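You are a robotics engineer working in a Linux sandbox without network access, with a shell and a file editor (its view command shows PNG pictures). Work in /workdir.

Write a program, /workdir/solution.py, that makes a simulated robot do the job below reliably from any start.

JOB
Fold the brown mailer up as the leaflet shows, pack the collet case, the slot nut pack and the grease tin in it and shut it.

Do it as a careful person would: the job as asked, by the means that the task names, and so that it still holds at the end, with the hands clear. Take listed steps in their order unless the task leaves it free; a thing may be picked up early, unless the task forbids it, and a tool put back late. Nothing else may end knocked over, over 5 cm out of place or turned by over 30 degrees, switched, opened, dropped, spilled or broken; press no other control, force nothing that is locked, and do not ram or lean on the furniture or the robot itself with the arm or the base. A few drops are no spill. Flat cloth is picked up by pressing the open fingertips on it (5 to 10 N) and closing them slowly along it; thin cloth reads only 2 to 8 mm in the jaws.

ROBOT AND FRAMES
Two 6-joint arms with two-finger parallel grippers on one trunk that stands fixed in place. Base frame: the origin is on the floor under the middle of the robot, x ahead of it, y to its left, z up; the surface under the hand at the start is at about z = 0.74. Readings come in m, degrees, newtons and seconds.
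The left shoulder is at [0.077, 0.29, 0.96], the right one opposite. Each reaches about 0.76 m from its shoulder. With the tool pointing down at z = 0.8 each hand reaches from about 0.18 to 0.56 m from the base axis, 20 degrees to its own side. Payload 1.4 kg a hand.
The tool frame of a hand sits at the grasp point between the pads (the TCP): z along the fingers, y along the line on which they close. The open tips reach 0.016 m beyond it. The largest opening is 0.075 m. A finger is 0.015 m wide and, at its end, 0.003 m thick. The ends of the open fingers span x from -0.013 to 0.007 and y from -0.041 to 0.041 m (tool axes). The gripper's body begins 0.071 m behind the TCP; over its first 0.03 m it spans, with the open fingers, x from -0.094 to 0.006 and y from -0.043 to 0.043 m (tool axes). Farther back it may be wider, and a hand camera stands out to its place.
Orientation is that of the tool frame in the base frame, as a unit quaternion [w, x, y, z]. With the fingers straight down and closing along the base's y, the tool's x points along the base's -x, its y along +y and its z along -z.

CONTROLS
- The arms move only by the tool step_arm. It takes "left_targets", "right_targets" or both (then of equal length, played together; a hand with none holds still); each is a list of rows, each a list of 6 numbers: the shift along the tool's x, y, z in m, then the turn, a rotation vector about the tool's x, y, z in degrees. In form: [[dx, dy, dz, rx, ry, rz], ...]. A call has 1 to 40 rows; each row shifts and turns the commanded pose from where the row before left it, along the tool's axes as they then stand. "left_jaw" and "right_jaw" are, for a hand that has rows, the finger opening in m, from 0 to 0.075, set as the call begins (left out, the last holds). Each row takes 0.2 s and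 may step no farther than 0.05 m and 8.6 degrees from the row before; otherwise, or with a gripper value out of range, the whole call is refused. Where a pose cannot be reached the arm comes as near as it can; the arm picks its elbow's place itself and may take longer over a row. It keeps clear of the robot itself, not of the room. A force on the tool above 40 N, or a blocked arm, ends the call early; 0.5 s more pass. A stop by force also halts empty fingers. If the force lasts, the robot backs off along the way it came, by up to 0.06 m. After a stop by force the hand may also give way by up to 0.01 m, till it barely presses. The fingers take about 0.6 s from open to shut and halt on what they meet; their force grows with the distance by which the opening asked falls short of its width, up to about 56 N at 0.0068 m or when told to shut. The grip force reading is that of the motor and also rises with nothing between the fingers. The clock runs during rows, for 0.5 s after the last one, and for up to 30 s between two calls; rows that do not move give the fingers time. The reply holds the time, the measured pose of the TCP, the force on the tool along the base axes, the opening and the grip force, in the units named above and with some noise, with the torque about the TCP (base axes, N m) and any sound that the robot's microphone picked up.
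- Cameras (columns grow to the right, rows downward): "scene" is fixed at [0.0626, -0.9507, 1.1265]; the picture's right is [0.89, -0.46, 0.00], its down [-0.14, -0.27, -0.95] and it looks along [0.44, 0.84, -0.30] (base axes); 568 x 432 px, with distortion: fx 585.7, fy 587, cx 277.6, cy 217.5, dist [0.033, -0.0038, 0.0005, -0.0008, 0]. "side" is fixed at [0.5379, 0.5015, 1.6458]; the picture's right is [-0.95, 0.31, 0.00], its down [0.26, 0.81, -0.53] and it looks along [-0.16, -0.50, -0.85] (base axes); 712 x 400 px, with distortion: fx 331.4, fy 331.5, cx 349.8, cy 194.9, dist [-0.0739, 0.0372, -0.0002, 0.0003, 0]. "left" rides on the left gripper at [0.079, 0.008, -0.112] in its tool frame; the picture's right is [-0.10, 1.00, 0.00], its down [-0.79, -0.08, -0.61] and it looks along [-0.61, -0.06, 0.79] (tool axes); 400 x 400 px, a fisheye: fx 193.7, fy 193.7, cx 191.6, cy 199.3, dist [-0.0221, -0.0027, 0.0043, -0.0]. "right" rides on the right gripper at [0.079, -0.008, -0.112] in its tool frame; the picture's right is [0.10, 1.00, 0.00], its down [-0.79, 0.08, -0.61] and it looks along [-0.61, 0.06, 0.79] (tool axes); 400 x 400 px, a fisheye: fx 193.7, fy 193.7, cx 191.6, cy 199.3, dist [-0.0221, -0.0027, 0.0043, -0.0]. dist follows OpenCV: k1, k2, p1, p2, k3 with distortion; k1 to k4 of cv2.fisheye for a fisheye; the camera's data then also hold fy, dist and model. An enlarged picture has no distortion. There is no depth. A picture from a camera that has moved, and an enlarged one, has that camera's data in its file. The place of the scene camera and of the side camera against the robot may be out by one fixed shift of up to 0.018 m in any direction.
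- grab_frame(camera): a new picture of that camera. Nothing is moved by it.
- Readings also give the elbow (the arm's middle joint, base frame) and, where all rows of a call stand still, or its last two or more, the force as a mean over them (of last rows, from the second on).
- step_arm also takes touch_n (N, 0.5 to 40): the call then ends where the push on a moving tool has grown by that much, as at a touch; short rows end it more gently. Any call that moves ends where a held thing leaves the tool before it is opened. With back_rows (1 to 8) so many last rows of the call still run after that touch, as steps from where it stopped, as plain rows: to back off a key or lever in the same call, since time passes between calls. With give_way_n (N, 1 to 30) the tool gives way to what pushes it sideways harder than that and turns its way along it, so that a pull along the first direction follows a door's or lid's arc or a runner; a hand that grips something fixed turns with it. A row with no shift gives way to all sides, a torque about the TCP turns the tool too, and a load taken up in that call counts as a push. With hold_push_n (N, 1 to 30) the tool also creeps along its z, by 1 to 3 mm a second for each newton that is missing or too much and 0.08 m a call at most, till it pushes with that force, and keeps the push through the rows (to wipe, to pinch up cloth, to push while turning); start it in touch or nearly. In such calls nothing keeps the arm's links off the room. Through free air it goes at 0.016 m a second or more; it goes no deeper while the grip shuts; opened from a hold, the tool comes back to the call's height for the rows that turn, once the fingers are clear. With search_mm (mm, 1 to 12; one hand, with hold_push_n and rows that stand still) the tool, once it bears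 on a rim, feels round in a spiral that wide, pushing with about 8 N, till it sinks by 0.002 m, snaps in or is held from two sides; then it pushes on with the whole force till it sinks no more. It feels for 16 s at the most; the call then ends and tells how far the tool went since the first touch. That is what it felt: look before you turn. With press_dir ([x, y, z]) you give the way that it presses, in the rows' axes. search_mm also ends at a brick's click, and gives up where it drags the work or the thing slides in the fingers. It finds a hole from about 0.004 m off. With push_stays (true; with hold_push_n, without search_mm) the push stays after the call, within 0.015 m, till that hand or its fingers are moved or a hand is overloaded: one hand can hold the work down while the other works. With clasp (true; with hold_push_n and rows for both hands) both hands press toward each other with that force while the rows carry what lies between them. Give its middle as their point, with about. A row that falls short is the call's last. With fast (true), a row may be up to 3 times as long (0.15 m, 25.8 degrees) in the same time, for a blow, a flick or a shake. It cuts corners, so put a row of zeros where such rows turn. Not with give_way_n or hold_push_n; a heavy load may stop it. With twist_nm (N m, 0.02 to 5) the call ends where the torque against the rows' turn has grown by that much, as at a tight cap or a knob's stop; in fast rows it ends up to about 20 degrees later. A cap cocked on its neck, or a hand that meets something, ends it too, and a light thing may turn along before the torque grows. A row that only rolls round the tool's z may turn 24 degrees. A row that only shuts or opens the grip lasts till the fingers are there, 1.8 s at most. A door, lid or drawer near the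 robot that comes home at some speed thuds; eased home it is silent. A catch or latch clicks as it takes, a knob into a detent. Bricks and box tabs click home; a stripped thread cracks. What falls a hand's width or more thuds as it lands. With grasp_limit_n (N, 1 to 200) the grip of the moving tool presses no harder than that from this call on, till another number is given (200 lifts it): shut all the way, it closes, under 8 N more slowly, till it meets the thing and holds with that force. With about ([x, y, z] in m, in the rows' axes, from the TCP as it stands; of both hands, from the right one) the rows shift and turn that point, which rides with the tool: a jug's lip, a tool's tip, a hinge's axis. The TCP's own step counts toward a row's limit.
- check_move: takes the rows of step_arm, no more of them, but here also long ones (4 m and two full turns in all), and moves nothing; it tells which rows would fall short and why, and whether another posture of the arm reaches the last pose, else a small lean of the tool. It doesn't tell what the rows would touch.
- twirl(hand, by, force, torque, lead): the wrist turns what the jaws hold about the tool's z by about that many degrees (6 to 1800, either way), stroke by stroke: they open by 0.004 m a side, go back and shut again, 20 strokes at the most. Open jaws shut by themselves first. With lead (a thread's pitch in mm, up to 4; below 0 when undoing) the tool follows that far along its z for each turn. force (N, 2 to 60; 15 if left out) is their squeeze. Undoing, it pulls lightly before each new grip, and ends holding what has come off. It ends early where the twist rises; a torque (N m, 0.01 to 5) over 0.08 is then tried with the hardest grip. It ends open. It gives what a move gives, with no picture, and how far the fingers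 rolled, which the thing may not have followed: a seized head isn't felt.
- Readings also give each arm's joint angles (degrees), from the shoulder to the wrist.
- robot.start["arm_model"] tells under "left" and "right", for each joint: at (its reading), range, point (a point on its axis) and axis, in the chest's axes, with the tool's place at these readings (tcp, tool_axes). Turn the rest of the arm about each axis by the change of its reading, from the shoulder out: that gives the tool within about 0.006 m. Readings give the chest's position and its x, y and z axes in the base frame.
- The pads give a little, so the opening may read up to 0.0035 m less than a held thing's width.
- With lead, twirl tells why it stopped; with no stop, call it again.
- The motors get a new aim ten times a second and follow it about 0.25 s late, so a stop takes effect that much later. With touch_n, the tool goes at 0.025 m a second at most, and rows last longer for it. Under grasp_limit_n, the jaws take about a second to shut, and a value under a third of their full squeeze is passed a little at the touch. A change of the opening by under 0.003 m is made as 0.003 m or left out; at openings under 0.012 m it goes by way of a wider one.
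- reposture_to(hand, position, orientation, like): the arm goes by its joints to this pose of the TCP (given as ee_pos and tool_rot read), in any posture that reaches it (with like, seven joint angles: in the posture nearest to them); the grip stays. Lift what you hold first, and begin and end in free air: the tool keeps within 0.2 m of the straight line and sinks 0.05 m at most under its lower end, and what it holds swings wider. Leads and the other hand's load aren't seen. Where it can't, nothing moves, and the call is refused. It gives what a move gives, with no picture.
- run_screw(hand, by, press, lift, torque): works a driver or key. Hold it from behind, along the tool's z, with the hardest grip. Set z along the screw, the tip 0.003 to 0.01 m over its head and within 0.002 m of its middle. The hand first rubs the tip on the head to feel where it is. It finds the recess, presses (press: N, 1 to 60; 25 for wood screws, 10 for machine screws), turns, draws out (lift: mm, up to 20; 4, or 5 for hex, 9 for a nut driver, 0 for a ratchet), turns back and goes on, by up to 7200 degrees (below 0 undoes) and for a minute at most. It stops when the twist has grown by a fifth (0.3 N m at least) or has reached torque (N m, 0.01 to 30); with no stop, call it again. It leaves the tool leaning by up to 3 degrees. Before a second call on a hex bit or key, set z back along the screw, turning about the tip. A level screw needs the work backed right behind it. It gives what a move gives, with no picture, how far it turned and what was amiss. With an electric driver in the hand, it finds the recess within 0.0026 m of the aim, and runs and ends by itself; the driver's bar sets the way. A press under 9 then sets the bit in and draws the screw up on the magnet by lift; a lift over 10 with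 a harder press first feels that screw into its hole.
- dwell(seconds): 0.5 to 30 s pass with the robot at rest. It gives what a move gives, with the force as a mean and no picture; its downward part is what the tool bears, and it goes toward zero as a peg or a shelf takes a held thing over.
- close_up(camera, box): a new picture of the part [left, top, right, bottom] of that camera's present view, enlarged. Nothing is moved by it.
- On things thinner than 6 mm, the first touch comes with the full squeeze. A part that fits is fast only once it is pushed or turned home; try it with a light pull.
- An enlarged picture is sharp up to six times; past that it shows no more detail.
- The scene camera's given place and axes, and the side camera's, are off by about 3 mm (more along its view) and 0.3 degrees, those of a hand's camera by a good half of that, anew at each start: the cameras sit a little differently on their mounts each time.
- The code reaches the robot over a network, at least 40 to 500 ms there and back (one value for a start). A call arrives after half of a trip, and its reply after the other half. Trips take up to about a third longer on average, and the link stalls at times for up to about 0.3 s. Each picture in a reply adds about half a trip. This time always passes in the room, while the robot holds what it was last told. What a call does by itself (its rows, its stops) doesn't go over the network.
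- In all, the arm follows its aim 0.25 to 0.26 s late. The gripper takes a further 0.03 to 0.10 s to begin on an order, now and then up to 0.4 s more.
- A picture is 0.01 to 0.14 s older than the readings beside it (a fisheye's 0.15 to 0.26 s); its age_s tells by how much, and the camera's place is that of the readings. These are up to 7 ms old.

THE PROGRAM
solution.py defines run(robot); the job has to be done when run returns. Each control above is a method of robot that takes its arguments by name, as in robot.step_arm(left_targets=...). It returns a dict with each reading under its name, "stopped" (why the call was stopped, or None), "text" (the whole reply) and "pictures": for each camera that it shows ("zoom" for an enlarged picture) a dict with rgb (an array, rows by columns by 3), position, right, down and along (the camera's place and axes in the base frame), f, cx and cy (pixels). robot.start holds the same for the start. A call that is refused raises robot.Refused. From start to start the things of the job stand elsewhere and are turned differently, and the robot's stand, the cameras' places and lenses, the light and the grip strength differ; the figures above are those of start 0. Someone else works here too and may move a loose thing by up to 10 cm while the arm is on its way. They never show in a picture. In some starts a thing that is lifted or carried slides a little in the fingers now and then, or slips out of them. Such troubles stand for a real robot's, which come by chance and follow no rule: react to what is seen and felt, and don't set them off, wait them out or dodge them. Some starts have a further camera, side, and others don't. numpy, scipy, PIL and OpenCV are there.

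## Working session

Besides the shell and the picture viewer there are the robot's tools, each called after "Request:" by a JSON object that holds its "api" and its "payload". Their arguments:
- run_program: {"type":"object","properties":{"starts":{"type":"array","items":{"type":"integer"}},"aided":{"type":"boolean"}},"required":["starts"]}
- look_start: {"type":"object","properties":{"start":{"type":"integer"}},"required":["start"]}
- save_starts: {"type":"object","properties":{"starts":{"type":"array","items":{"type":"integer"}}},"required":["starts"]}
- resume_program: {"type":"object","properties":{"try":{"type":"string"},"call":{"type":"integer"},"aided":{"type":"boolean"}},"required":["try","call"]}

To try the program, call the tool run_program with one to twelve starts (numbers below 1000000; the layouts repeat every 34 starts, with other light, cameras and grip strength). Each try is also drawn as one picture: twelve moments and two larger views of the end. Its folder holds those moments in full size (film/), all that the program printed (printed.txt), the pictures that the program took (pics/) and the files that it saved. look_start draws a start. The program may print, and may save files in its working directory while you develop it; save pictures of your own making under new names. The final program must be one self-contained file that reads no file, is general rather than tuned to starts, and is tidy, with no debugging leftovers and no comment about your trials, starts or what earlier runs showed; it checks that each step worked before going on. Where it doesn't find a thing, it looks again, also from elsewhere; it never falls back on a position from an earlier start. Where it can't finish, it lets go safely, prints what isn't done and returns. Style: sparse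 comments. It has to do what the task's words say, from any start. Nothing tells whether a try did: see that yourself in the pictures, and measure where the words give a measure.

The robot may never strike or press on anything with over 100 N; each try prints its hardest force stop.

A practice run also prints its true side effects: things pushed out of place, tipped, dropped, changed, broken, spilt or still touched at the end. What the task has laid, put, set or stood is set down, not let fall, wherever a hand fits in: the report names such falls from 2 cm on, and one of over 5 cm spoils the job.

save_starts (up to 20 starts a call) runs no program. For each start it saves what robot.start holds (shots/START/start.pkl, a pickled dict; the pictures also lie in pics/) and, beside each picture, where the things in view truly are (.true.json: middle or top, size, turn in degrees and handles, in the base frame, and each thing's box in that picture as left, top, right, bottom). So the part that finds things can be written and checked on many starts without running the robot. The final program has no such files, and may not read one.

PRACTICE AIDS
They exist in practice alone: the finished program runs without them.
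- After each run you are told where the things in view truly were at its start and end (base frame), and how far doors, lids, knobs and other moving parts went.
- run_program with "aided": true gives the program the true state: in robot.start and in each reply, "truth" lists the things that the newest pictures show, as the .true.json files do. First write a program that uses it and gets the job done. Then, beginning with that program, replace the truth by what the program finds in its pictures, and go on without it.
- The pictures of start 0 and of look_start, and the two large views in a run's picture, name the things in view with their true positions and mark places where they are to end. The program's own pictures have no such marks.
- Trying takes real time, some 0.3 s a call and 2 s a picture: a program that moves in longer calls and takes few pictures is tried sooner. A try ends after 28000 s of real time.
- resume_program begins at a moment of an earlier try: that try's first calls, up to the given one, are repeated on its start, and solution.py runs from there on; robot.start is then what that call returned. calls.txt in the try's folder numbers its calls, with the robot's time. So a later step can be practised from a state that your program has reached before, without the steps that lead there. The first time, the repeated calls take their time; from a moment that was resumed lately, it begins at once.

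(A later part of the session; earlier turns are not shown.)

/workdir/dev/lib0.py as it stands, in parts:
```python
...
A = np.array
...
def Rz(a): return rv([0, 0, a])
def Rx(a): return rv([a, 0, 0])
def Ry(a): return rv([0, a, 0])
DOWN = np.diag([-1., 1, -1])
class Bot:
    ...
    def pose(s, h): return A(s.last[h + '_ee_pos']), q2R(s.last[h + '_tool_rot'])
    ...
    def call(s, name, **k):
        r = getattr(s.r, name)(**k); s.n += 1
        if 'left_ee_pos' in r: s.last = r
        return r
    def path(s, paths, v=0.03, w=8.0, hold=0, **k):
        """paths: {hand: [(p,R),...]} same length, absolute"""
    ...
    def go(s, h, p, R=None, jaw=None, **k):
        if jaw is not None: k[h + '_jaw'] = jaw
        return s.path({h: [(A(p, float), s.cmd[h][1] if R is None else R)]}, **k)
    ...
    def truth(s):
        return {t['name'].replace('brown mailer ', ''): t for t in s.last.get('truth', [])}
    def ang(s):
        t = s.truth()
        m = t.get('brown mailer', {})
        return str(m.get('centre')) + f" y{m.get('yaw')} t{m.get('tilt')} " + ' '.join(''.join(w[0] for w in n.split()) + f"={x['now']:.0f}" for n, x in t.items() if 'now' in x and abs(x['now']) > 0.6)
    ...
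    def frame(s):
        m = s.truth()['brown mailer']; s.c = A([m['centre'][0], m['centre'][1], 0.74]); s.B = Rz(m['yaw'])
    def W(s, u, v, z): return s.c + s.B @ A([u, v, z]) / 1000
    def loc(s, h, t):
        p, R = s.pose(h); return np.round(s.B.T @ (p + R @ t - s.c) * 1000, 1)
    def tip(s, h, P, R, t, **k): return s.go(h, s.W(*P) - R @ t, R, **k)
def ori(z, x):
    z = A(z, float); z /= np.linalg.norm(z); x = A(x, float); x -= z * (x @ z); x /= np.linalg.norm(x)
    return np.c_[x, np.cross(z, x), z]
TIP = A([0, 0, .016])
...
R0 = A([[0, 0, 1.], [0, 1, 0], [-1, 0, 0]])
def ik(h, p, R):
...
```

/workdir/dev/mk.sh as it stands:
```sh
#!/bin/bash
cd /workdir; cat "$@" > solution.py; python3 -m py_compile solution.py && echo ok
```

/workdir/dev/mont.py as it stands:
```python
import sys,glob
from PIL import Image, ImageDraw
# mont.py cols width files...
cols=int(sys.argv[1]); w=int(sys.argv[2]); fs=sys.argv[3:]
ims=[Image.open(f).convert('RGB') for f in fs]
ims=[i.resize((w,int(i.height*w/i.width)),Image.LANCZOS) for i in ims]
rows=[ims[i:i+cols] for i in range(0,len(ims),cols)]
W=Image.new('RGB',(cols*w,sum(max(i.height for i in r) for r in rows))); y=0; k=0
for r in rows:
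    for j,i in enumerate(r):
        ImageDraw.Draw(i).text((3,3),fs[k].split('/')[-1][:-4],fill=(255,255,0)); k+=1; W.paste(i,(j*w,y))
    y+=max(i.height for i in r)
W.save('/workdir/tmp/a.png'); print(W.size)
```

Request:
{"api": "resume_program", "payload": {"try": "007_start9", "call": 1, "aided": true}}

```text
start 9: the program ran to its end; ended at 91 s after 26 calls; force stops 0; side effects: mailer is still touched; picture: runs/008_start9/film.png
truly, at the start (base frame, m): brown mailer middle [0.358, 0.008, 0.741], turned -91.0 degrees; collet case middle [0.331, -0.247, 0.75], turned 106.0 degrees; brown mailer inside top [0.362, 0.008, 0.743], turned -91.0 degrees; slot nut pack middle [0.457, -0.354, 0.751], turned -76.0 degrees; grease tin middle [0.347, 0.286, 0.749], turned -118.0 degrees; brown mailer right inner wall middle [0.354, -0.171, 0.741], turned to 0.0 degrees (shut 90.0, open 0.0); brown mailer right wall top middle [0.354, -0.142, 0.741], turned to 0.0 degrees (shut 90.0, open 0.0); brown mailer left front ear middle [0.281, 0.123, 0.741], turned to -0.0 degrees (shut 90.0, open 0.0); brown mailer left outer wall middle [0.361, 0.128, 0.741], turned to -0.0 degrees (shut 90.0, open 0.0); brown mailer left wall top middle [0.361, 0.158, 0.741], turned to 0.0 degrees (shut 90.0, open 0.0); brown mailer right outer wall middle [0.355, -0.112, 0.741], turned to -0.0 degrees (shut 90.0, open 0.0); brown mailer left inner wall middle [0.362, 0.187, 0.741], turned to 0.0 degrees (shut 90.0, open 0.0); brown mailer front wall middle [0.278, 0.01, 0.741], turned to 0.0 degrees (shut 90.0, open 0.0); brown mailer right front ear middle [0.276, -0.104, 0.741], turned to -0.0 degrees (shut 90.0, open 0.0); brown mailer right back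 ear middle [0.434, -0.107, 0.741], turned to 0.0 degrees (shut 90.0, open 0.0); brown mailer left back ear middle [0.44, 0.12, 0.741], turned to 0.0 degrees (shut 90.0, open 0.0)
truly, at the end (base frame, m): brown mailer middle [0.358, 0.011, 0.741], turned -91.0 degrees; collet case middle [0.331, -0.247, 0.75], turned 106.0 degrees; brown mailer inside top [0.362, 0.011, 0.743], turned -91.0 degrees; slot nut pack middle [0.457, -0.354, 0.751], turned -76.0 degrees; grease tin middle [0.347, 0.286, 0.749], turned -118.0 degrees; brown mailer right outer wall middle [0.356, -0.109, 0.742], turned to 0.0 degrees (shut 90.0, open 0.0); brown mailer front wall middle [0.278, 0.013, 0.742], turned to 0.9 degrees (shut 90.0, open 0.0); brown mailer left front ear middle [0.282, 0.126, 0.742], turned to -0.0 degrees (shut 90.0, open 0.0); brown mailer right back ear middle [0.435, -0.104, 0.742], turned to 0.0 degrees (shut 90.0, open 0.0); brown mailer right wall top middle [0.355, -0.139, 0.742], turned to -0.0 degrees (shut 90.0, open 0.0); brown mailer back wall middle [0.439, 0.009, 0.741], turned to 0.0 degrees (shut 90.0, open 0.0); brown mailer left outer wall middle [0.361, 0.131, 0.742], turned to 0.0 degrees (shut 90.0, open 0.0); brown mailer right front ear middle [0.277, -0.101, 0.742], turned to 0.0 degrees (shut 90.0, open 0.0); brown mailer right inner wall middle [0.354, -0.168, 0.742], turned to -0.0 degrees (shut 90.0, open 0.0); brown mailer left wall top middle [0.362, 0.161, 0.742], turned to -0.0 degrees (shut 90.0, open 0.0); brown mailer right lid wing middle [0.516, -0.094, 0.741], turned to 0.0 degrees (shut 90.0, open 0.0)
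truly, parts that move: brown mailer right inner wall turns from 90 (shut) to 0 (open) degrees: 0 at the start, 0 to 0 on the way, -0 at the end; brown mailer right wall top turns from 90 (shut) to 0 (open) degrees: 0 at the start, 0 to 0 on the way, -0 at the end; brown mailer left front ear turns from 90 (shut) to 0 (open) degrees: -0 at the start, -0 to -0 on the way, -0 at the end; brown mailer left outer wall turns from 90 (shut) to 0 (open) degrees: -0 at the start, -0 to -0 on the way, 0 at the end; brown mailer left wall top turns from 90 (shut) to 0 (open) degrees: 0 at the start, 0 to 0 on the way, -0 at the end; brown mailer right outer wall turns from 90 (shut) to 0 (open) degrees: -0 at the start, -0 to -0 on the way, 0 at the end; brown mailer left inner wall turns from 90 (shut) to 0 (open) degrees: 0 at the start, 0 to 0 on the way, -0 at the end; brown mailer front wall turns from 90 (shut) to 0 (open) degrees: 0 at the start, 0 to 1 on the way, 0.9 at the end
[0.358, 0.008, 0.741] y-91.0 t0 
[2]  r p [ 0.3779 -0.0596  0.759 ] err mm [ 1.   0.7 27.1] deg [ 2.8  1.5 -0.8] F [-2.4 -8.1 16. ] w 0.0
[58.6 20.7  5.6]
[3]  l p [0.2722 0.0571 0.7994] err mm [ 1.2 -2.4  4.2] deg [-0.8  0.1  0.4] F [ 0.2 -0.3  0.6] w 0.075
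[59.3, 24.6, 0.0, 120.4, 26.5, 102.3, -32.2]
down [ -47.4 -120.2    1. ] [-0.2 -0.   0.7] y-91.0 t0 
in [ -53.  -107.6   -2.9] [-0.9 -2.9  0.1] y-91.0 t0 
arc10 [ -54.2 -107.4    2.9] [ 0.  -0.6 -1.2] y-91.0 t0 
arc20 [ -51.3 -102.2   13.1] [ 0.1  0.1 -0.8] y-91.0 t0 fw=1
arc30 [-51.7 -98.6  20.3] [ 0.6 -0.3 -1.3] y-91.0 t0 fw=1
arc45 [-51.4 -91.   29.6] [-0.  -0.3 -1.1] y-91.0 t0 fw=1
arc60 [-51.9 -81.7  37.5] [ 0.1 -0.1 -0.7] y-91.0 t0 fw=1
off [ -48.3 -128.7   47.8] [ 1.   0.5 -0.2] y-91.0 t0 fw=1
arc80 [-51.7 -43.4  35.4] [-0.5 -0.6  0.5] y-91.0 t0 fw=1
back [-49.9 -64.8  23.1] [-0.2  0.1  0.4] y-91.0 t0 fw=1
arc95 [-49.6 -31.9  38.4] [-1.1 -0.8  0.3] y-91.0 t0 fw=1
back [-49.  -65.   20.8] [0.2 0.4 0.6] y-91.0 t0 fw=1
arc110 [-51.4 -23.5  36.7] [-0.9 -1.   0.2] y-91.0 t0 fw=1
back [-51.2 -67.9  17.7] [ 0.3  0.4 -0.1] -91.0 t0 fw=1
arc125 [-51.3 -15.6  32.6] [-0.8 -1.1  0.4] -91.0 t0 fw=1
back [-50.3 -68.3  18. ] [0.3 0.5 0.4] -91.0 t0 fw=1
arc140 [-54.5  -8.8  26.4] [-1.  -1.1  0.4] -91.0 t0 fw=1
back [-50.1 -67.8  18.2] [0.2 0.5 0.2] -91.0 t0 fw=1
later [-50.3 -68.7  17.6] [0.2 0.4 0.1] y-91.0 t0 fw=1
```

```bash
cd /workdir
cat >> dev/lib0.py <<'E'
def fk(h, q):
    sg = 1 if h == 'left' else -1
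    R = Rz(-sg * q[0]); p = A([.06, .3 * sg, .96]); pts = [p]; ax = [A([0, 0, -sg])]
    p = p + R @ [.02, 0, 0]; pts.append(p); ax.append(R[:, 1]); R = R @ Ry(q[1])
    p = p + R @ [0, 0, .264]; pts.append(p); ax.append(R[:, 1]); R = R @ Ry(q[2] - 90)
    p = p + R @ [.245, 0, .06]; pts.append(p); ax.append(R[:, 1]); R = R @ Ry(q[3])
    p = p + R @ [.074, 0, 0]; pts.append(p); ax.append(sg * R[:, 2]); R = R @ Rz(sg * (q[4] - 90))
    pts.append(p); ax.append(-sg * R[:, 0]); R = R @ Rx(-sg * q[5]) @ R0
    return p + R @ [.044, 0, .1665], R, A(pts), A(ax)
KP = A([80, 80, 80, 10, 10, 10.])
def loaded(h, p, R, t, F):
    q = ik(h, p, R); _, _, pts, ax = fk(h, q)
    tau = np.cross(ax, p + R @ t - pts) @ F
    return fk(h, q + np.degrees(tau / KP))[:2]
E
cat > dev/e2.py <<'E'
def run(robot):
    b = Bot(robot); b.frame(); print(b.ang()); log = []
    def rec():
        for h in ('left', 'right'): log.append((h, b.cmd[h], b.pose(h), b.last[h + '_joint angles'], b.F(h), b.last[h + '_moment']))
        pickle.dump(log, open('log.pkl', 'wb'))
    def at(h, P, R, t, F=(0, 0, 0)): return loaded(h, b.W(*P) - R @ t, R, t, b.B @ A(F, float))
    Rr = Rx(30) @ DOWN
    b.tip('right', (60, 20, 40), Rr, TIP, jaw=0)
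    b.tip('right', (60, 20, 4), Rr, TIP)
    for F in ((0, 0, -5), (0, 0, -10), (3, 0, -12), (0, 3, -12), (-3, 0, -12), (0, -3, -12), (0, 0, -15)):
        b.path({'right': [at('right', (60, 20, 5), Rr, TIP, F)]}, hold=3); rec(); print(F, b.loc('right', TIP), np.round(b.B.T @ b.F('right'), 1))
    h = 'left'
    R = b.B @ Rx(15) @ ori([0, 0, -1], [-1, 0, 0]); t = A([0, -.0375, .016])
    def st(tag): rec(); print(tag, b.loc(h, t), np.round(b.B.T @ b.F(h), 1), b.ang()[22:])
    u = -50
    b.tip(h, (u, -120, 30), R, t, jaw=0.075, hold=2)
    b.tip(h, (u, -120, -4), R, t, hold=2); st('down')
    b.path({h: [at(h, (u, -107, 0), R, t, (0, 5, -1))]}, hold=2); st('in')
    for a in (10, 20, 30, 45, 60):
        c, s = np.cos(np.radians(a)), np.sin(np.radians(a))
        b.path({h: [at(h, (u, -54 - 53 * c, 53 * s), R, t, (0, 5 * c + 2 * s, 2 * c - 5 * s))]}, hold=2); st(f'arc{a}')
    b.call('grab_frame', camera='right')
    b.tip(h, (u, -130, 50), R, t, hold=2); st('off')
    t = A([0, .003, .016])
    b.tip(h, (u, -130, 70), R, t, jaw=0, hold=2)
    b.tip(h, (u, -130, 15), R, t, hold=2)
    def arc(a, f):
        c, s = np.cos(np.radians(a)), np.sin(np.radians(a))
        return at(h, (u, -54 - 38 * c - 3 * s, 3 + 38 * s - 3 * c), R, t, (0, f * s, f * c))
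    for amax in (80, 95, 110, 125, 140):
        b.path({h: [arc(a, 3) for a in np.arange(20, amax + 1, 5)]}, hold=2); st(f'arc{amax}')
        b.path({h: [arc(a, 0) for a in np.arange(amax, 19, -10)]}, hold=2); st('back')
    b.call('grab_frame', camera='right')
    b.call('dwell', seconds=20); st('later')
E
dev/mk.sh dev/lib0.py dev/e2.py
```

```text
ok
```

Request:
{"api": "run_program", "payload": {"starts": [9], "aided": true}}

```text
start 9: the program ran to its end; ended at 95 s after 33 calls; force stops 0; side effects: mailer is still touched; picture: runs/009_start9/film.png
truly, at the start (base frame, m): brown mailer middle [0.358, 0.008, 0.741], turned -91.0 degrees; collet case middle [0.331, -0.247, 0.75], turned 106.0 degrees; brown mailer inside top [0.362, 0.008, 0.743], turned -91.0 degrees; slot nut pack middle [0.457, -0.354, 0.751], turned -76.0 degrees; grease tin middle [0.347, 0.286, 0.749], turned -118.0 degrees; brown mailer right inner wall middle [0.354, -0.171, 0.741], turned to 0.0 degrees (shut 90.0, open 0.0); brown mailer right wall top middle [0.354, -0.142, 0.741], turned to 0.0 degrees (shut 90.0, open 0.0); brown mailer left front ear middle [0.281, 0.123, 0.741], turned to -0.0 degrees (shut 90.0, open 0.0); brown mailer left outer wall middle [0.361, 0.128, 0.741], turned to -0.0 degrees (shut 90.0, open 0.0); brown mailer left wall top middle [0.361, 0.158, 0.741], turned to 0.0 degrees (shut 90.0, open 0.0); brown mailer right outer wall middle [0.355, -0.112, 0.741], turned to -0.0 degrees (shut 90.0, open 0.0); brown mailer left inner wall middle [0.362, 0.187, 0.741], turned to 0.0 degrees (shut 90.0, open 0.0); brown mailer front wall middle [0.278, 0.01, 0.741], turned to 0.0 degrees (shut 90.0, open 0.0); brown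 mailer right front ear middle [0.276, -0.104, 0.741], turned to -0.0 degrees (shut 90.0, open 0.0); brown mailer right back ear middle [0.434, -0.107, 0.741], turned to 0.0 degrees (shut 90.0, open 0.0); brown mailer left back ear middle [0.44, 0.12, 0.741], turned to 0.0 degrees (shut 90.0, open 0.0)
truly, at the end (base frame, m): brown mailer middle [0.362, 0.009, 0.741], turned -94.0 degrees; collet case middle [0.331, -0.247, 0.75], turned 106.0 degrees; brown mailer inside top [0.366, 0.009, 0.743], turned -94.0 degrees; slot nut pack middle [0.457, -0.354, 0.751], turned -76.0 degrees; grease tin middle [0.347, 0.286, 0.749], turned -118.0 degrees; brown mailer front wall middle [0.282, 0.015, 0.742], turned to 0.7 degrees (shut 90.0, open 0.0); brown mailer right outer wall middle [0.354, -0.11, 0.742], turned to 0.0 degrees (shut 90.0, open 0.0); brown mailer left front ear middle [0.291, 0.128, 0.742], turned to -0.0 degrees (shut 90.0, open 0.0); brown mailer right back ear middle [0.433, -0.109, 0.742], turned to 0.0 degrees (shut 90.0, open 0.0); brown mailer right wall top middle [0.352, -0.14, 0.742], turned to -0.0 degrees (shut 90.0, open 0.0); brown mailer back wall middle [0.443, 0.004, 0.741], turned to 0.0 degrees (shut 90.0, open 0.0); brown mailer left outer wall middle [0.37, 0.129, 0.742], turned to 0.0 degrees (shut 90.0, open 0.0); brown mailer right inner wall middle [0.35, -0.169, 0.742], turned to -0.0 degrees (shut 90.0, open 0.0); brown mailer right front ear middle [0.275, -0.098, 0.742], turned to 0.0 degrees (shut 90.0, open 0.0); brown mailer left wall top middle [0.372, 0.159, 0.742], turned to 0.0 degrees (shut 90.0, open 0.0); brown mailer right lid wing middle [0.515, -0.102, 0.742], turned to 0.0 degrees (shut 90.0, open 0.0)
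truly, parts that move: brown mailer right inner wall turns from 90 (shut) to 0 (open) degrees: 0 at the start, 0 to 0 on the way, -0 at the end; brown mailer right wall top turns from 90 (shut) to 0 (open) degrees: 0 at the start, 0 to 0 on the way, -0 at the end; brown mailer left front ear turns from 90 (shut) to 0 (open) degrees: -0 at the start, -0 to -0 on the way, -0 at the end; brown mailer left outer wall turns from 90 (shut) to 0 (open) degrees: -0 at the start, -0 to -0 on the way, 0 at the end; brown mailer left wall top turns from 90 (shut) to 0 (open) degrees: 0 at the start, 0 to 0 on the way, 0 at the end; brown mailer right outer wall turns from 90 (shut) to 0 (open) degrees: -0 at the start, -0 to -0 on the way, 0 at the end; brown mailer left inner wall turns from 90 (shut) to 0 (open) degrees: 0 at the start, 0 to 0 on the way, 0 at the end; brown mailer front wall turns from 90 (shut) to 0 (open) degrees: 0 at the start, 0 to 3.6 on the way, 0.7 at the end
[0.358, 0.008, 0.741] y-91.0 t0 
(0, 0, -5) [62.7 23.   6.6] [-0.4  0.1  4.3]
(0, 0, -10) [63.1 22.8  5.3] [-0.2  0.8  9.5]
(3, 0, -12) [65.7 23.9  4.5] [-2.1  1.1 12.7]
(0, 3, -12) [64.7 24.9  4.9] [ 1.7 -2.5 13.3]
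(-3, 0, -12) [62.2 22.6  5.3] [ 3.4  1.  12. ]
(0, -3, -12) [63.7 20.3  4.6] [ 0.5  3.1 12.7]
(0, 0, -15) [63.5 22.5  4.3] [ 0.4 -0.4 15.1]
down [ -45.8 -119.9   -0.1] [ 0.  -0.1  0.6] y-91.0 t0 
in [ -49.5 -105.     2.1] [-1.5 -5.6  0.3] y-92.0 t0 
arc10 [ -53.4 -100.6    6. ] [-0.4 -3.4 -2.3] y-94.0 t0 fw=4
arc20 [-45.3 -82.5  19. ] [ 0.7  0.1 -1. ] y-94.0 t0 fw=1
arc30 [-41.9 -76.5  25.3] [ 0.2 -0.  -0.6] y-94.0 t0 fw=1
arc45 [-43.8 -68.9  34. ] [ 0.1 -0.1 -0.9] y-94.0 t0 fw=1
arc60 [-45.3 -60.1  41.5] [-0.6 -0.7 -0.8] y-94.0 t0 fw=1
off [ -50.2 -125.3   46.7] [ 1.   0.8 -0.9] y-94.0 t0 fw=1
arc80 [-45.4 -32.   37.5] [-0.1 -0.5 -0.4] y-94.0 t0 fw=1
back [-48.5 -68.7  14.2] [-0.   0.2  0.8] y-94.0 t0 fw=1
arc95 [-45.8 -20.6  41.2] [-0.6 -0.7 -0. ] y-94.0 t0 fw=1
back [-48.  -68.   16.8] [0.3 0.4 0.9] y-94.0 t0 fw=1
arc110 [-44.7 -11.8  43.2] [-0.8 -1.   0. ] y-94.0 t0 fw=1
back [-47.3 -70.2  14.4] [-0.2  0.6  0.4] y-94.0 t0 fw=1
arc125 [-46.9  -6.5  36.4] [-0.9 -1.   0.6] y-94.0 t0 fw=1
back [-48.1 -69.1  16.4] [-0.2 -0.2  1.1] y-94.0 t0 fw=1
arc140 [-50.3  -3.   27.4] [-0.7 -1.1  0.6] y-94.0 t0 fw=1
back [-47.7 -68.9  13. ] [0.3 0.8 0.7] y-94.0 t0 fw=1
later [-48.4 -70.2  11.7] [-0.1  0.1  0.5] y-94.0 t0 fw=1
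```

```bash
cd /workdir
cat > dev/e2.py <<'E'
def run(robot):
    b = Bot(robot); b.frame(); print(b.ang())
    def at(h, P, R, t, F=(0, 0, 0)): return loaded(h, b.W(*P) - R @ t, R, t, b.B @ A(F, float))
    Rr = Rx(35) @ DOWN
    b.tip('right', (10, 0, 40), Rr, TIP, jaw=0)
    b.tip('right', (10, 0, 4), Rr, TIP)
    b.path({'right': [at('right', (10, 0, 5), Rr, TIP, (0, 0, -20))]}, hold=3)
    h = 'left'
    R = Rx(-20) @ DOWN; t = A([0, .0375, .016])
    def st(tag): print(tag, b.loc(h, t), np.round(b.B.T @ b.F(h), 1), b.ang()[22:])
    b.tip(h, (-220, 0, 30), R, t, jaw=0.075, hold=2)
    b.tip(h, (-220, 0, -4), R, t, hold=2); st('down')
    b.path({h: [at(h, (-202, 0, 0), R, t, (5, 0, -1))]}, hold=2); st('in')
    for u, z, f in ((-202, 8, 5), (-201, 18, 5), (-198, 28, 5), (-192, 40, 4), (-182, 52, 3), (-170, 64, 3)):
        b.path({h: [at(h, (u, 0, z), R, t, (f, 0, 1.5))]}, hold=2); st(f'up')
    b.tip(h, (-230, 0, 60), R, t, hold=2); st('off')
    R = Rx(-45) @ DOWN; t = A([0, -.003, .016])
    b.tip(h, (-230, 0, 60), R, t, jaw=0, hold=2)
    b.tip(h, (-225, 0, 6), R, t, hold=2)
    b.tip(h, (-190, 0, 6), R, t, hold=2); st('under')
    b.tip(h, (-160, 0, 8), R, t, hold=2); st('under')
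    def arc(a, f):
        c, s = np.cos(np.radians(a)), np.sin(np.radians(a))
        return at(h, (-93 - 40 * c - 2 * s, 0, 2 + 40 * s - 2 * c), R, t, (f * s, 0, f * c))
    for amax in (45, 60, 75, 90, 105, 120):
        b.path({h: [arc(a, 3) for a in np.arange(15, amax + 1, 5)]}, hold=3); st(f'arc{amax}')
        b.path({h: [arc(a, 0) for a in np.arange(amax, 14, -15)]}, hold=3); st('back')
    b.call('grab_frame', camera='right')
    b.call('dwell', seconds=20); st('later')
E
dev/mk.sh dev/lib0.py dev/e2.py
```

```text
ok
```

Request:
{"api": "run_program", "payload": {"starts": [9], "aided": true}}

```text
start 9: the program ran to its end; ended at 88 s after 31 calls; force stops 1, the hardest at 40 N; side effects: mailer is still touched; picture: runs/010_start9/film.png
truly, at the start (base frame, m): brown mailer middle [0.358, 0.008, 0.741], turned -91.0 degrees; collet case middle [0.331, -0.247, 0.75], turned 106.0 degrees; brown mailer inside top [0.362, 0.008, 0.743], turned -91.0 degrees; slot nut pack middle [0.457, -0.354, 0.751], turned -76.0 degrees; grease tin middle [0.347, 0.286, 0.749], turned -118.0 degrees; brown mailer right inner wall middle [0.354, -0.171, 0.741], turned to 0.0 degrees (shut 90.0, open 0.0); brown mailer right wall top middle [0.354, -0.142, 0.741], turned to 0.0 degrees (shut 90.0, open 0.0); brown mailer left front ear middle [0.281, 0.123, 0.741], turned to -0.0 degrees (shut 90.0, open 0.0); brown mailer left outer wall middle [0.361, 0.128, 0.741], turned to -0.0 degrees (shut 90.0, open 0.0); brown mailer left wall top middle [0.361, 0.158, 0.741], turned to 0.0 degrees (shut 90.0, open 0.0); brown mailer right outer wall middle [0.355, -0.112, 0.741], turned to -0.0 degrees (shut 90.0, open 0.0); brown mailer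 left inner wall middle [0.362, 0.187, 0.741], turned to 0.0 degrees (shut 90.0, open 0.0); brown mailer front wall middle [0.278, 0.01, 0.741], turned to 0.0 degrees (shut 90.0, open 0.0); brown mailer right front ear middle [0.276, -0.104, 0.741], turned to -0.0 degrees (shut 90.0, open 0.0); brown mailer right back ear middle [0.434, -0.107, 0.741], turned to 0.0 degrees (shut 90.0, open 0.0); brown mailer left back ear middle [0.44, 0.12, 0.741], turned to 0.0 degrees (shut 90.0, open 0.0)
truly, at the end (base frame, m): brown mailer middle [0.36, 0.001, 0.741], turned -91.0 degrees; collet case middle [0.331, -0.247, 0.75], turned 106.0 degrees; brown mailer inside top [0.364, 0.001, 0.743], turned -91.0 degrees; slot nut pack middle [0.457, -0.354, 0.751], turned -76.0 degrees; grease tin middle [0.347, 0.286, 0.749], turned -118.0 degrees; brown mailer left wall top middle [0.363, 0.151, 0.742], turned to -0.1 degrees (shut 90.0, open 0.0); brown mailer left outer wall middle [0.363, 0.121, 0.742], turned to 0.0 degrees (shut 90.0, open 0.0); brown mailer left inner wall middle [0.364, 0.18, 0.741], turned to 0.1 degrees (shut 90.0, open 0.0); brown mailer back wall middle [0.44, -0.001, 0.742], turned to 0.1 degrees (shut 90.0, open 0.0); brown mailer left front ear middle [0.283, 0.117, 0.742], turned to 0.4 degrees (shut 90.0, open 0.0); brown mailer front wall middle [0.279, 0.003, 0.742], turned to 0.4 degrees (shut 90.0, open 0.0); brown mailer left back ear middle [0.442, 0.113, 0.742], turned to 0.3 degrees (shut 90.0, open 0.0); brown mailer right outer wall middle [0.357, -0.119, 0.742], turned to 0.1 degrees (shut 90.0, open 0.0); brown mailer right back ear middle [0.436, -0.114, 0.742], turned to 0.1 degrees (shut 90.0, open 0.0); brown mailer right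 front ear middle [0.278, -0.11, 0.742], turned to 0.1 degrees (shut 90.0, open 0.0); brown mailer right wall top middle [0.356, -0.148, 0.742], turned to -0.1 degrees (shut 90.0, open 0.0)
truly, parts that move: brown mailer right inner wall turns from 90 (shut) to 0 (open) degrees: 0 at the start, 0 to 0 on the way, -0 at the end; brown mailer right wall top turns from 90 (shut) to 0 (open) degrees: 0 at the start, -0.1 to 0 on the way, -0.1 at the end; brown mailer left front ear turns from 90 (shut) to 0 (open) degrees: -0 at the start, -0 to 0.4 on the way, 0.4 at the end; brown mailer left outer wall turns from 90 (shut) to 0 (open) degrees: -0 at the start, -0 to 0.1 on the way, 0 at the end; brown mailer left wall top turns from 90 (shut) to 0 (open) degrees: 0 at the start, -0.2 to 0 on the way, -0.1 at the end; brown mailer right outer wall turns from 90 (shut) to 0 (open) degrees: -0 at the start, -0 to 0.1 on the way, 0.1 at the end; brown mailer left inner wall turns from 90 (shut) to 0 (open) degrees: 0 at the start, -0.1 to 0.1 on the way, 0.1 at the end; brown mailer front wall turns from 90 (shut) to 0 (open) degrees: 0 at the start, 0 to 0.4 on the way, 0.4 at the end
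[0.358, 0.008, 0.741] y-91.0 t0 
down [-218.9    0.8    1.3] [ 0.3 -0.2  0.5] y-91.0 t0 
in [-181.9    0.     4.8] [-0.3 -0.   0.6] y-91.0 t0 
up [-181.8   -4.8    6.9] [-0.1 -0.  -1.2] y-91.0 t0 
up [-180.6   -1.8   17.9] [-0.3  0.  -1. ] y-91.0 t0 
up [-177.5   -2.    27.8] [ 0.  -0.1 -0.8] y-91.0 t0 
up [-174.2   -2.2   39. ] [-0.3 -0.2 -0.9] y-91.0 t0 
up [-167.8   -2.2   50.8] [ 0.1  0.3 -0.8] y-91.0 t0 
up [-155.2   -1.3   62.9] [-0.2 -0.2 -0.5] y-91.0 t0 
off [-225.5    4.3   57.7] [ 0.1  0.7 -0.1] y-91.0 t0 
under [-201.1    0.7    3.4] [-7.6  0.6  3.7] y-91.0 t0 
under [-198.4    0.8    3.1] [-19.5  -1.8  11.1] y-91.0 t0 
  stopped: stopped in row 3 (right hand): the force on the tool passed its limit at 40 N (the readings are from after the stop); the commanded pose is now the measured one
arc45 [-198.8    1.1    4.2] [-0.1  0.3 -0.3] -91.0 t0 
back [-126.3   -0.1   14.7] [ 0.2 -0.9  0.6] -91.0 t0 
arc60 [-103.3    2.6   43.1] [-0.5  1.2 -1. ] -91.0 t0 
back [-124.5   -1.6   15.2] [ 0.1 -0.7  0.6] -91.0 t0 
arc75 [-94.1  -0.5  46.5] [-0.3  0.8 -0.6] -91.0 t0 
back [-125.4   -1.5   14.5] [ 0.1 -0.8  0.6] -91.0 t0 
arc90 [-84.3  -0.6  47.8] [-0.4  1.  -0.6] -91.0 t0 
back [-125.6   -2.2   13.8] [ 0.1 -1.1  0.5] -91.0 t0 
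arc105 [-75.4  -1.2  45.7] [ 0.   0.5 -0.2] -91.0 t0 
back [-126.7   -0.8   14.5] [ 0.4 -0.8  0.8] -91.0 t0 
arc120 [-67.6   0.2  44.2] [-0.2 -0.4  0.5] -91.0 t0 
back [-125.5   -1.2   13.7] [ 0.2 -0.8  1. ] -91.0 t0 
later [-126.1    0.2   13.5] [ 0.2 -0.7  0.6] -91.0 t0
```

```bash
cd /workdir; cat > dev/e2.py <<'E'
def run(robot):
    b = Bot(robot); b.frame(); print(b.ang())
    def at(h, P, R, t, F=(0, 0, 0)): return loaded(h, b.W(*P) - R @ t, R, t, b.B @ A(F, float))
    def now(n): return b.truth().get(n, {}).get('now', -1)
    Rr = Rx(35) @ DOWN
    b.tip('right', (10, 0, 40), Rr, TIP, jaw=0)
    b.tip('right', (10, 0, 4), Rr, TIP)
    b.path({'right': [at('right', (10, 0, 5), Rr, TIP, (0, 0, -20))]}, hold=3)
    h = 'left'
    R = Rx(-15) @ DOWN; t = A([0, .0375, .016])
    def st(tag): print(tag, b.loc(h, t), np.round(b.B.T @ b.F(h), 1), b.ang()[22:])
    b.tip(h, (-220, 0, 30), R, t, jaw=0.075, hold=2)
    b.path({h: [at(h, (-218, 0, -2), R, t, (0, 0, -4))]}, hold=2); st('down')
    b.path({h: [at(h, (-202, 0, -2), R, t, (6, 0, -3))]}, hold=2, v=.01); st('in')
    for u, z, f in ((-202, 8, 6), (-201, 18, 6), (-198, 28, 5), (-192, 40, 4), (-182, 52, 3), (-170, 64, 3)):
        b.path({h: [at(h, (u, 0, z), R, t, (f, 0, 1))]}, hold=2, v=.01); st(f'up')
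    b.tip(h, (-230, 0, 60), R, t, hold=2); st('off')
    if now('left outer wall') + now('left wall top') + now('left inner wall') < 10: return
    R = Rx(-45) @ DOWN; t = A([0, -.003, .016])
    b.tip(h, (-230, 0, 60), R, t, jaw=0, hold=2)
    b.tip(h, (-225, 0, 4), R, t, hold=2)
    b.tip(h, (-190, 0, 4), R, t, hold=2); st('under')
    b.tip(h, (-160, 0, 8), R, t, hold=2); st('under')
    def arc(a, f):
        c, s = np.cos(np.radians(a)), np.sin(np.radians(a))
        return at(h, (-93 - 40 * c - 2 * s, 0, 2 + 40 * s - 2 * c), R, t, (f * s, 0, f * c))
    for amax in (30, 45, 60, 75, 90, 105, 120):
        b.path({h: [arc(a, 3) for a in np.arange(15, amax + 1, 5)]}, hold=3); st(f'arc{amax}')
        b.path({h: [arc(a, 0) for a in np.arange(amax, 14, -15)]}, hold=3); st('back')
    b.call('grab_frame', camera='right')
    b.call('dwell', seconds=20); st('later')
E
dev/mk.sh dev/lib0.py dev/e2.py
```

```text
ok
```

Request:
{"api": "run_program", "payload": {"starts": [9], "aided": true}}

```text
start 9: the program ran to its end; ended at 23 s after 13 calls; force stops 0; side effects: mailer is still touched; picture: runs/011_start9/film.png
truly, at the start (base frame, m): brown mailer middle [0.358, 0.008, 0.741], turned -91.0 degrees; collet case middle [0.331, -0.247, 0.75], turned 106.0 degrees; brown mailer inside top [0.362, 0.008, 0.743], turned -91.0 degrees; slot nut pack middle [0.457, -0.354, 0.751], turned -76.0 degrees; grease tin middle [0.347, 0.286, 0.749], turned -118.0 degrees; brown mailer right inner wall middle [0.354, -0.171, 0.741], turned to 0.0 degrees (shut 90.0, open 0.0); brown mailer right wall top middle [0.354, -0.142, 0.741], turned to 0.0 degrees (shut 90.0, open 0.0); brown mailer left front ear middle [0.281, 0.123, 0.741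], turned to -0.0 degrees (shut 90.0, open 0.0); brown mailer left outer wall middle [0.361, 0.128, 0.741], turned to -0.0 degrees (shut 90.0, open 0.0); brown mailer left wall top middle [0.361, 0.158, 0.741], turned to 0.0 degrees (shut 90.0, open 0.0); brown mailer right outer wall middle [0.355, -0.112, 0.741], turned to -0.0 degrees (shut 90.0, open 0.0); brown mailer left inner wall middle [0.362, 0.187, 0.741], turned to 0.0 degrees (shut 90.0, open 0.0); brown mailer front wall middle [0.278, 0.01, 0.741], turned to 0.0 degrees (shut 90.0, open 0.0); brown mailer right front ear middle [0.276, -0.104, 0.741], turned to -0.0 degrees (shut 90.0, open 0.0); brown mailer right back ear middle [0.434, -0.107, 0.741], turned to 0.0 degrees (shut 90.0, open 0.0); brown mailer left back ear middle [0.44, 0.12, 0.741], turned to 0.0 degrees (shut 90.0, open 0.0)
truly, at the end (base frame, m): brown mailer middle [0.358, 0.008, 0.741], turned -91.0 degrees; collet case middle [0.331, -0.247, 0.75], turned 106.0 degrees; brown mailer inside top [0.362, 0.008, 0.743], turned -91.0 degrees; slot nut pack middle [0.457, -0.354, 0.751], turned -76.0 degrees; grease tin middle [0.347, 0.286, 0.749], turned -118.0 degrees; brown mailer left inner wall middle [0.362, 0.187, 0.745], turned to -1.6 degrees (shut 90.0, open 0.0); brown mailer back wall middle [0.438, 0.006, 0.742], turned to 0.1 degrees (shut 90.0, open 0.0); brown mailer front wall middle [0.278, 0.01, 0.741], turned to 0.0 degrees (shut 90.0, open 0.0); brown mailer left wall top middle [0.361, 0.158, 0.742], turned to 7.0 degrees (shut 90.0, open 0.0); brown mailer right outer wall middle [0.355, -0.112, 0.742], turned to 0.1 degrees (shut 90.0, open 0.0); brown mailer left outer wall middle [0.361, 0.128, 0.742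], turned to 0.4 degrees (shut 90.0, open 0.0); brown mailer right back ear middle [0.434, -0.107, 0.742], turned to 0.0 degrees (shut 90.0, open 0.0); brown mailer right front ear middle [0.276, -0.104, 0.742], turned to 0.0 degrees (shut 90.0, open 0.0); brown mailer right wall top middle [0.354, -0.142, 0.742], turned to -0.0 degrees (shut 90.0, open 0.0); brown mailer left back ear middle [0.44, 0.119, 0.742], turned to 0.0 degrees (shut 90.0, open 0.0); brown mailer left front ear middle [0.281, 0.123, 0.742], turned to 0.0 degrees (shut 90.0, open 0.0)
truly, parts that move: brown mailer right inner wall turns from 90 (shut) to 0 (open) degrees: 0 at the start, 0 to 0 on the way, -0 at the end; brown mailer right wall top turns from 90 (shut) to 0 (open) degrees: 0 at the start, 0 to 0 on the way, -0 at the end; brown mailer left front ear turns from 90 (shut) to 0 (open) degrees: -0 at the start, -0 to -0 on the way, 0 at the end; brown mailer left outer wall turns from 90 (shut) to 0 (open) degrees: -0 at the start, -0 to 12.1 on the way, 0.4 at the end; brown mailer left wall top turns from 90 (shut) to 0 (open) degrees: 0 at the start, 0 to 13.6 on the way, 7 at the end; brown mailer right outer wall turns from 90 (shut) to 0 (open) degrees: -0 at the start, -0 to 0.1 on the way, 0.1 at the end; brown mailer left inner wall turns from 90 (shut) to 0 (open) degrees: 0 at the start, -1.6 to 12.6 on the way, -1.6 at the end; brown mailer front wall turns from 90 (shut) to 0 (open) degrees: 0 at the start, 0 to 0 on the way, 0 at the end
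[0.358, 0.008, 0.741] y-91.0 t0 
down [-219.    -0.8   -0.6] [ 0.1 -0.3  4.1] y-91.0 t0 
in [-199.1   -2.5   -0.1] [-6.1 -2.1  2.8] y-91.0 t0 
up [-198.7   -2.4    2.3] [-6.   0.1 -1.1] y-91.0 t0 low=1
up [-198.    -2.4   13.7] [-5.3  0.1 -0.7] y-91.0 t0 liw=3 lwt=3 low=4
up [-196.2   -2.4   24.3] [-4.5 -0.4 -0. ] y-91.0 t0 liw=6 lwt=7 low=6
up [-192.9   -2.3   34.6] [-3.9  0.3 -0.3] y-91.0 t0 liw=9 lwt=9 low=9
up [-186.7   -2.3   46.5] [-3.9  0.3 -0.2] y-91.0 t0 liw=13 lwt=14 low=12
up [-164.7   -5.9   61.2] [-1.1  0.  -0.6] y-91.0 t0 lwt=7 liw=-2
off [-225.6    1.2   56. ] [ 0.   1.7 -0.5] y-91.0 t0 liw=-2 lwt=7
```

```bash
cd /workdir; cat > dev/e3.py <<'E'
def run(robot):
    import os
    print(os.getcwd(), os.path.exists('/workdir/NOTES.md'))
    b = Bot(robot); b.frame(); print(b.ang())
    def at(h, P, R, t, F=(0, 0, 0)): return loaded(h, b.W(*P) - R @ t, R, t, b.B @ A(F, float))
    def now(n): return b.truth().get(n, {}).get('now', -1)
    h = 'left'
    R = Rx(-25) @ DOWN; t = A([0, .0375, .016])
    def st(tag): print(tag, b.loc(h, t), np.round(b.B.T @ b.F(h), 1), b.ang()[22:])
    b.tip(h, (-220, 0, 30), R, t, jaw=0.075, hold=2)
    b.path({h: [at(h, (-218, 0, -2), R, t, (0, 0, -3))]}, hold=2); st('down')
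    b.path({h: [at(h, (-195, 0, -2), R, t, (3, 0, -2))]}, hold=2, v=.01); st('in')
    R = Rx(-45) @ DOWN
    b.path({h: [at(h, (-190, 0, 3), R, t, (2, 0, 0))]}, hold=2, v=.01); st('tilt')
    b.path({h: [at(h, (-175, 0, 12), R, t, (2, 0, 1))]}, hold=2, v=.01); st('tilt')
    b.path({h: [at(h, (-150, 0, 12), R, t, (3, 0, 1))]}, hold=2, v=.01); st('tilt')
    b.call('grab_frame', camera='left')
    b.path({h: [at(h, (-215, 0, 8), R, t)]}, hold=2, v=.01); st('out')
    b.path({h: [at(h, (-235, 0, 50), R, t)]}, hold=2, v=.01); st('out')
    if now('left outer wall') + now('left wall top') + now('left inner wall') < 10: return
    t = A([0, -.003, .016])
    b.tip(h, (-230, 0, 60), R, t, jaw=0, hold=2)
    b.tip(h, (-225, 0, 4), R, t, hold=2)
    b.tip(h, (-190, 0, 4), R, t, hold=2); st('under')
    b.tip(h, (-160, 0, 8), R, t, hold=2); st('under')
    def arc(a, f):
        c, s = np.cos(np.radians(a)), np.sin(np.radians(a))
        return at(h, (-93 - 40 * c - 2 * s, 0, 2 + 40 * s - 2 * c), R, t, (f * s, 0, f * c))
    for amax in (45, 60, 75, 90, 105, 120):
        b.path({h: [arc(a, 5) for a in np.arange(15, amax + 1, 5)]}, hold=3); st(f'arc{amax}')
        b.path({h: [arc(a, 0) for a in np.arange(amax, 14, -15)]}, hold=3); st('back')
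    b.call('grab_frame', camera='right')
    b.call('dwell', seconds=20); st('later')
E
dev/mk.sh dev/lib0.py dev/e3.py
```

```text
ok
```

Request:
{"api": "resume_program", "payload": {"try": "011_start9", "call": 13, "aided": true}}

```text
start 9: the program ran to its end; ended at 105 s after 27 calls; force stops 1, the hardest at 40 N; side effects: mailer is still touched; picture: runs/012_start9/film.png
truly, at the start (base frame, m): brown mailer middle [0.358, 0.008, 0.741], turned -91.0 degrees; collet case middle [0.331, -0.247, 0.75], turned 106.0 degrees; brown mailer inside top [0.362, 0.008, 0.743], turned -91.0 degrees; slot nut pack middle [0.457, -0.354, 0.751], turned -76.0 degrees; grease tin middle [0.347, 0.286, 0.749], turned -118.0 degrees; brown mailer right inner wall middle [0.354, -0.171, 0.741], turned to 0.0 degrees (shut 90.0, open 0.0); brown mailer right wall top middle [0.354, -0.142, 0.741], turned to 0.0 degrees (shut 90.0, open 0.0); brown mailer left front ear middle [0.281, 0.123, 0.741], turned to -0.0 degrees (shut 90.0, open 0.0); brown mailer left outer wall middle [0.361, 0.128, 0.741], turned to -0.0 degrees (shut 90.0, open 0.0); brown mailer left wall top middle [0.361, 0.158, 0.741], turned to 0.0 degrees (shut 90.0, open 0.0); brown mailer right outer wall middle [0.355, -0.112, 0.741], turned to -0.0 degrees (shut 90.0, open 0.0); brown mailer left inner wall middle [0.362, 0.187, 0.741], turned to 0.0 degrees (shut 90.0, open 0.0); brown mailer front wall middle [0.278, 0.01, 0.741], turned to 0.0 degrees (shut 90.0, open 0.0); brown mailer right front ear middle [0.276, -0.104, 0.741], turned to -0.0 degrees (shut 90.0, open 0.0); brown mailer right back ear middle [0.434, -0.107, 0.741], turned to 0.0 degrees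 (shut 90.0, open 0.0); brown mailer left back ear middle [0.44, 0.12, 0.741], turned to 0.0 degrees (shut 90.0, open 0.0)
truly, at the end (base frame, m): brown mailer middle [0.361, -0.039, 0.741], turned -92.0 degrees; collet case middle [0.333, -0.278, 0.75], turned 97.0 degrees; brown mailer inside top [0.365, -0.039, 0.743], turned -92.0 degrees; slot nut pack middle [0.457, -0.354, 0.751], turned -76.0 degrees; grease tin middle [0.347, 0.286, 0.749], turned -118.0 degrees; brown mailer left inner wall middle [0.368, 0.125, 0.789], turned to 1.4 degrees (shut 90.0, open 0.0); brown mailer left wall top middle [0.367, 0.103, 0.77], turned to 10.3 degrees (shut 90.0, open 0.0); brown mailer left outer wall middle [0.366, 0.077, 0.755], turned to 29.4 degrees (shut 90.0, open 0.0); brown mailer back wall middle [0.442, -0.042, 0.741], turned to 0.0 degrees (shut 90.0, open 0.0); brown mailer front wall middle [0.281, -0.036, 0.742], turned to 0.3 degrees (shut 90.0, open 0.0); brown mailer left front ear middle [0.287, 0.077, 0.742], turned to 0.4 degrees (shut 90.0, open 0.0); brown mailer left back ear middle [0.445, 0.071, 0.742], turned to 0.4 degrees (shut 90.0, open 0.0); brown mailer right outer wall middle [0.357, -0.159, 0.742], turned to 0.7 degrees (shut 90.0, open 0.0); brown mailer right back ear middle [0.436, -0.156, 0.742], turned to 0.4 degrees (shut 90.0, open 0.0); brown mailer lid middle [0.521, -0.046, 0.741], turned to -0.0 degrees (shut 90.0, open 0.0); brown mailer right front ear middle [0.278, -0.149, 0.742], turned to 0.3 degrees (shut 90.0, open 0.0)
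truly, parts that move: brown mailer right inner wall turns from 90 (shut) to 0 (open) degrees: 0 at the start, 0 to 0 on the way, -0 at the end; brown mailer right wall top turns from 90 (shut) to 0 (open) degrees: 0 at the start, 0 to 0 on the way, -0 at the end; brown mailer left front ear turns from 90 (shut) to 0 (open) degrees: -0 at the start, -0 to 0.5 on the way, 0.4 at the end; brown mailer left outer wall turns from 90 (shut) to 0 (open) degrees: -0 at the start, -0 to 63.4 on the way, 29.4 at the end; brown mailer left wall top turns from 90 (shut) to 0 (open) degrees: 0 at the start, 0 to 20.8 on the way, 10.3 at the end; brown mailer right outer wall turns from 90 (shut) to 0 (open) degrees: -0 at the start, -0 to 0.9 on the way, 0.7 at the end; brown mailer left inner wall turns from 90 (shut) to 0 (open) degrees: 0 at the start, -1.6 to 12.6 on the way, 1.4 at the end; brown mailer front wall turns from 90 (shut) to 0 (open) degrees: 0 at the start, 0 to 0.4 on the way, 0.3 at the end
/workdir/runs/012_start9 True
[0.358, 0.008, 0.741] y-91.0 t0 liw=-2 lwt=7
down [-223.6    0.2    1.9] [ 0.  -0.2  0.3] y-91.0 t0 liw=-2 lwt=7
in [-199.1   -1.3    2.8] [-3.4 -0.   0.9] y-91.0 t0 liw=-1 lwt=7
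tilt [-192.7   -2.     8.6] [-0.6 -1.   0.5] y-91.0 t0 liw=2 lwt=11 low=3
tilt [-178.4   -4.7   12.8] [-1.3  0.3 -1. ] y-91.0 t0 liw=4 lwt=16 low=6
tilt [-149.8   -3.8   16. ] [-1.5  1.6 -0.9] y-91.0 t0 liw=8 lwt=21 low=13
out [-216.3   -1.5   14.3] [ 0.6 -1.3  0.4] y-91.0 t0 liw=1 lwt=10 low=1
out [-235.6   -5.9   49. ] [ 0.3 -0.3 -0.8] y-91.0 t0 liw=1 lwt=10 low=1
under [-196.    -5.9    3.9] [-0.4  0.8 -0.6] y-91.0 t0 liw=1 lwt=10 low=1
under [-192.9   -4.8    3.5] [-14.7  -1.4   7.1] y-91.0 t0 liw=2 lwt=11
  stopped: stopped in row 2 (right hand): the force on the tool passed its limit at 40 N (the readings are from after the stop); the commanded pose is now the measured one
arc45 [-195.9   -5.     3.5] [-1.   0.4  0.5] y-91.0 t0 liw=1 lwt=10
back [-143.6    4.4   10.4] [-4.2 -0.3  1.5]  y-92.0 t0 liw=6 lwt=18 low=1
arc60 [-102.6   -0.3   46.2] [-2.   0.4 -1. ]  y-92.0 t0 liw=5 lwt=18 low=32 row=1
back [-127.3   -0.4   15.9] [ 0.  -0.8  0.8]  y-92.0 t0 liw=3 lwt=13 low=17 row=1
arc75 [-94.6  -0.9  48. ] [-2.2  0.7 -1.3]  y-92.0 t0 liw=3 lwt=16 low=39 row=1
back [-126.8   -0.2   15.3] [ 0.3 -0.5  0.5]  y-92.0 t0 liw=2 lwt=11 low=18 row=1
arc90 [-85.2  -1.   47.2] [-2.3  1.  -0.7]  y-92.0 t0 liw=2 lwt=13 low=46 row=1
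back [-127.7   -1.3   13.7] [ 0.6 -1.2  0.8]  y-92.0 t0 liw=1 lwt=10 low=20 row=1
arc105 [-80.8  -2.5  49.1] [-7.1  0.8  4.6]  y-92.0 t0 liw=1 lwt=13 low=50 row=1
back [-126.1   -0.7   15.3] [ 0.3 -0.8  0.7]  y-92.0 t0 liw=1 lwt=10 low=24 row=1
arc120 [-69.1  -2.4  55.8] [-7.8 -0.5  9.4]  y-92.0 t0 lwt=12 liw=1 low=63 row=1
back [-124.2   -1.2   17.5] [ 0.3 -0.5  0.3]  y-92.0 t0 liw=1 lwt=10 low=29 row=1
later [-124.8   -0.5   17.1] [ 0.2 -0.4  0.5]  y-92.0 t0 liw=1 lwt=10 low=29 row=1
```

```bash
cd /workdir; cat > dev/e3.py <<'E'
def run(robot):
    b = Bot(robot); b.frame(); print(b.ang())
    def at(h, P, R, t, F=(0, 0, 0)): return loaded(h, b.W(*P) - R @ t, R, t, b.B @ A(F, float))
    h = 'left'
    def st(tag): print(tag, b.loc(h, t), np.round(b.B.T @ b.F(h), 1), b.ang())
    Rr = Rx(40) @ DOWN
    def hold(u, f):
        b.go('right', b.pose('right')[0] + [0, 0, .03])
        b.tip('right', (u, 0, 30), Rr, TIP, jaw=0)
        b.tip('right', (u, 0, 4), Rr, TIP)
        b.path({'right': [at('right', (u, 0, 5), Rr, TIP, (0, 0, -f))]}, hold=1)
    hold(30, 20); b.frame()
    R = Rx(-50) @ DOWN; t = A([0, -.003, .016])
    def arc(a, f):
        c, s = np.cos(np.radians(a)), np.sin(np.radians(a))
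        R = Rx(-50 + max(0, a - 100) * .6) @ DOWN
        return at(h, (-93 - 42 * c - 2 * s, 0, 2 + 42 * s - 2 * c), R, t, (f * s, 0, f * c))
    for amax in (75, 90, 105, 120, 135, 150, 165, 175):
        if amax == 120: hold(75, 15)
        b.path({h: [arc(a, 5) for a in np.arange(25, amax + 1, 10)] + [arc(amax, 5)]}, hold=3); st(f'arc{amax}')
        b.path({h: [arc(a, 0) for a in np.arange(amax, 14, -15)]}, hold=3); st('back')
    b.call('grab_frame', camera='right')
    b.call('dwell', seconds=20); st('later')
    b.path({h: [arc(a, 5) for a in np.arange(25, 121, 10)]}, hold=3); st('again')
    b.call('dwell', seconds=20); st('held')
    b.path({h: [arc(a, 0) for a in np.arange(120, 14, -15)]}, hold=3); st('back')
E
dev/mk.sh dev/lib0.py dev/e3.py
```

```text
ok
```

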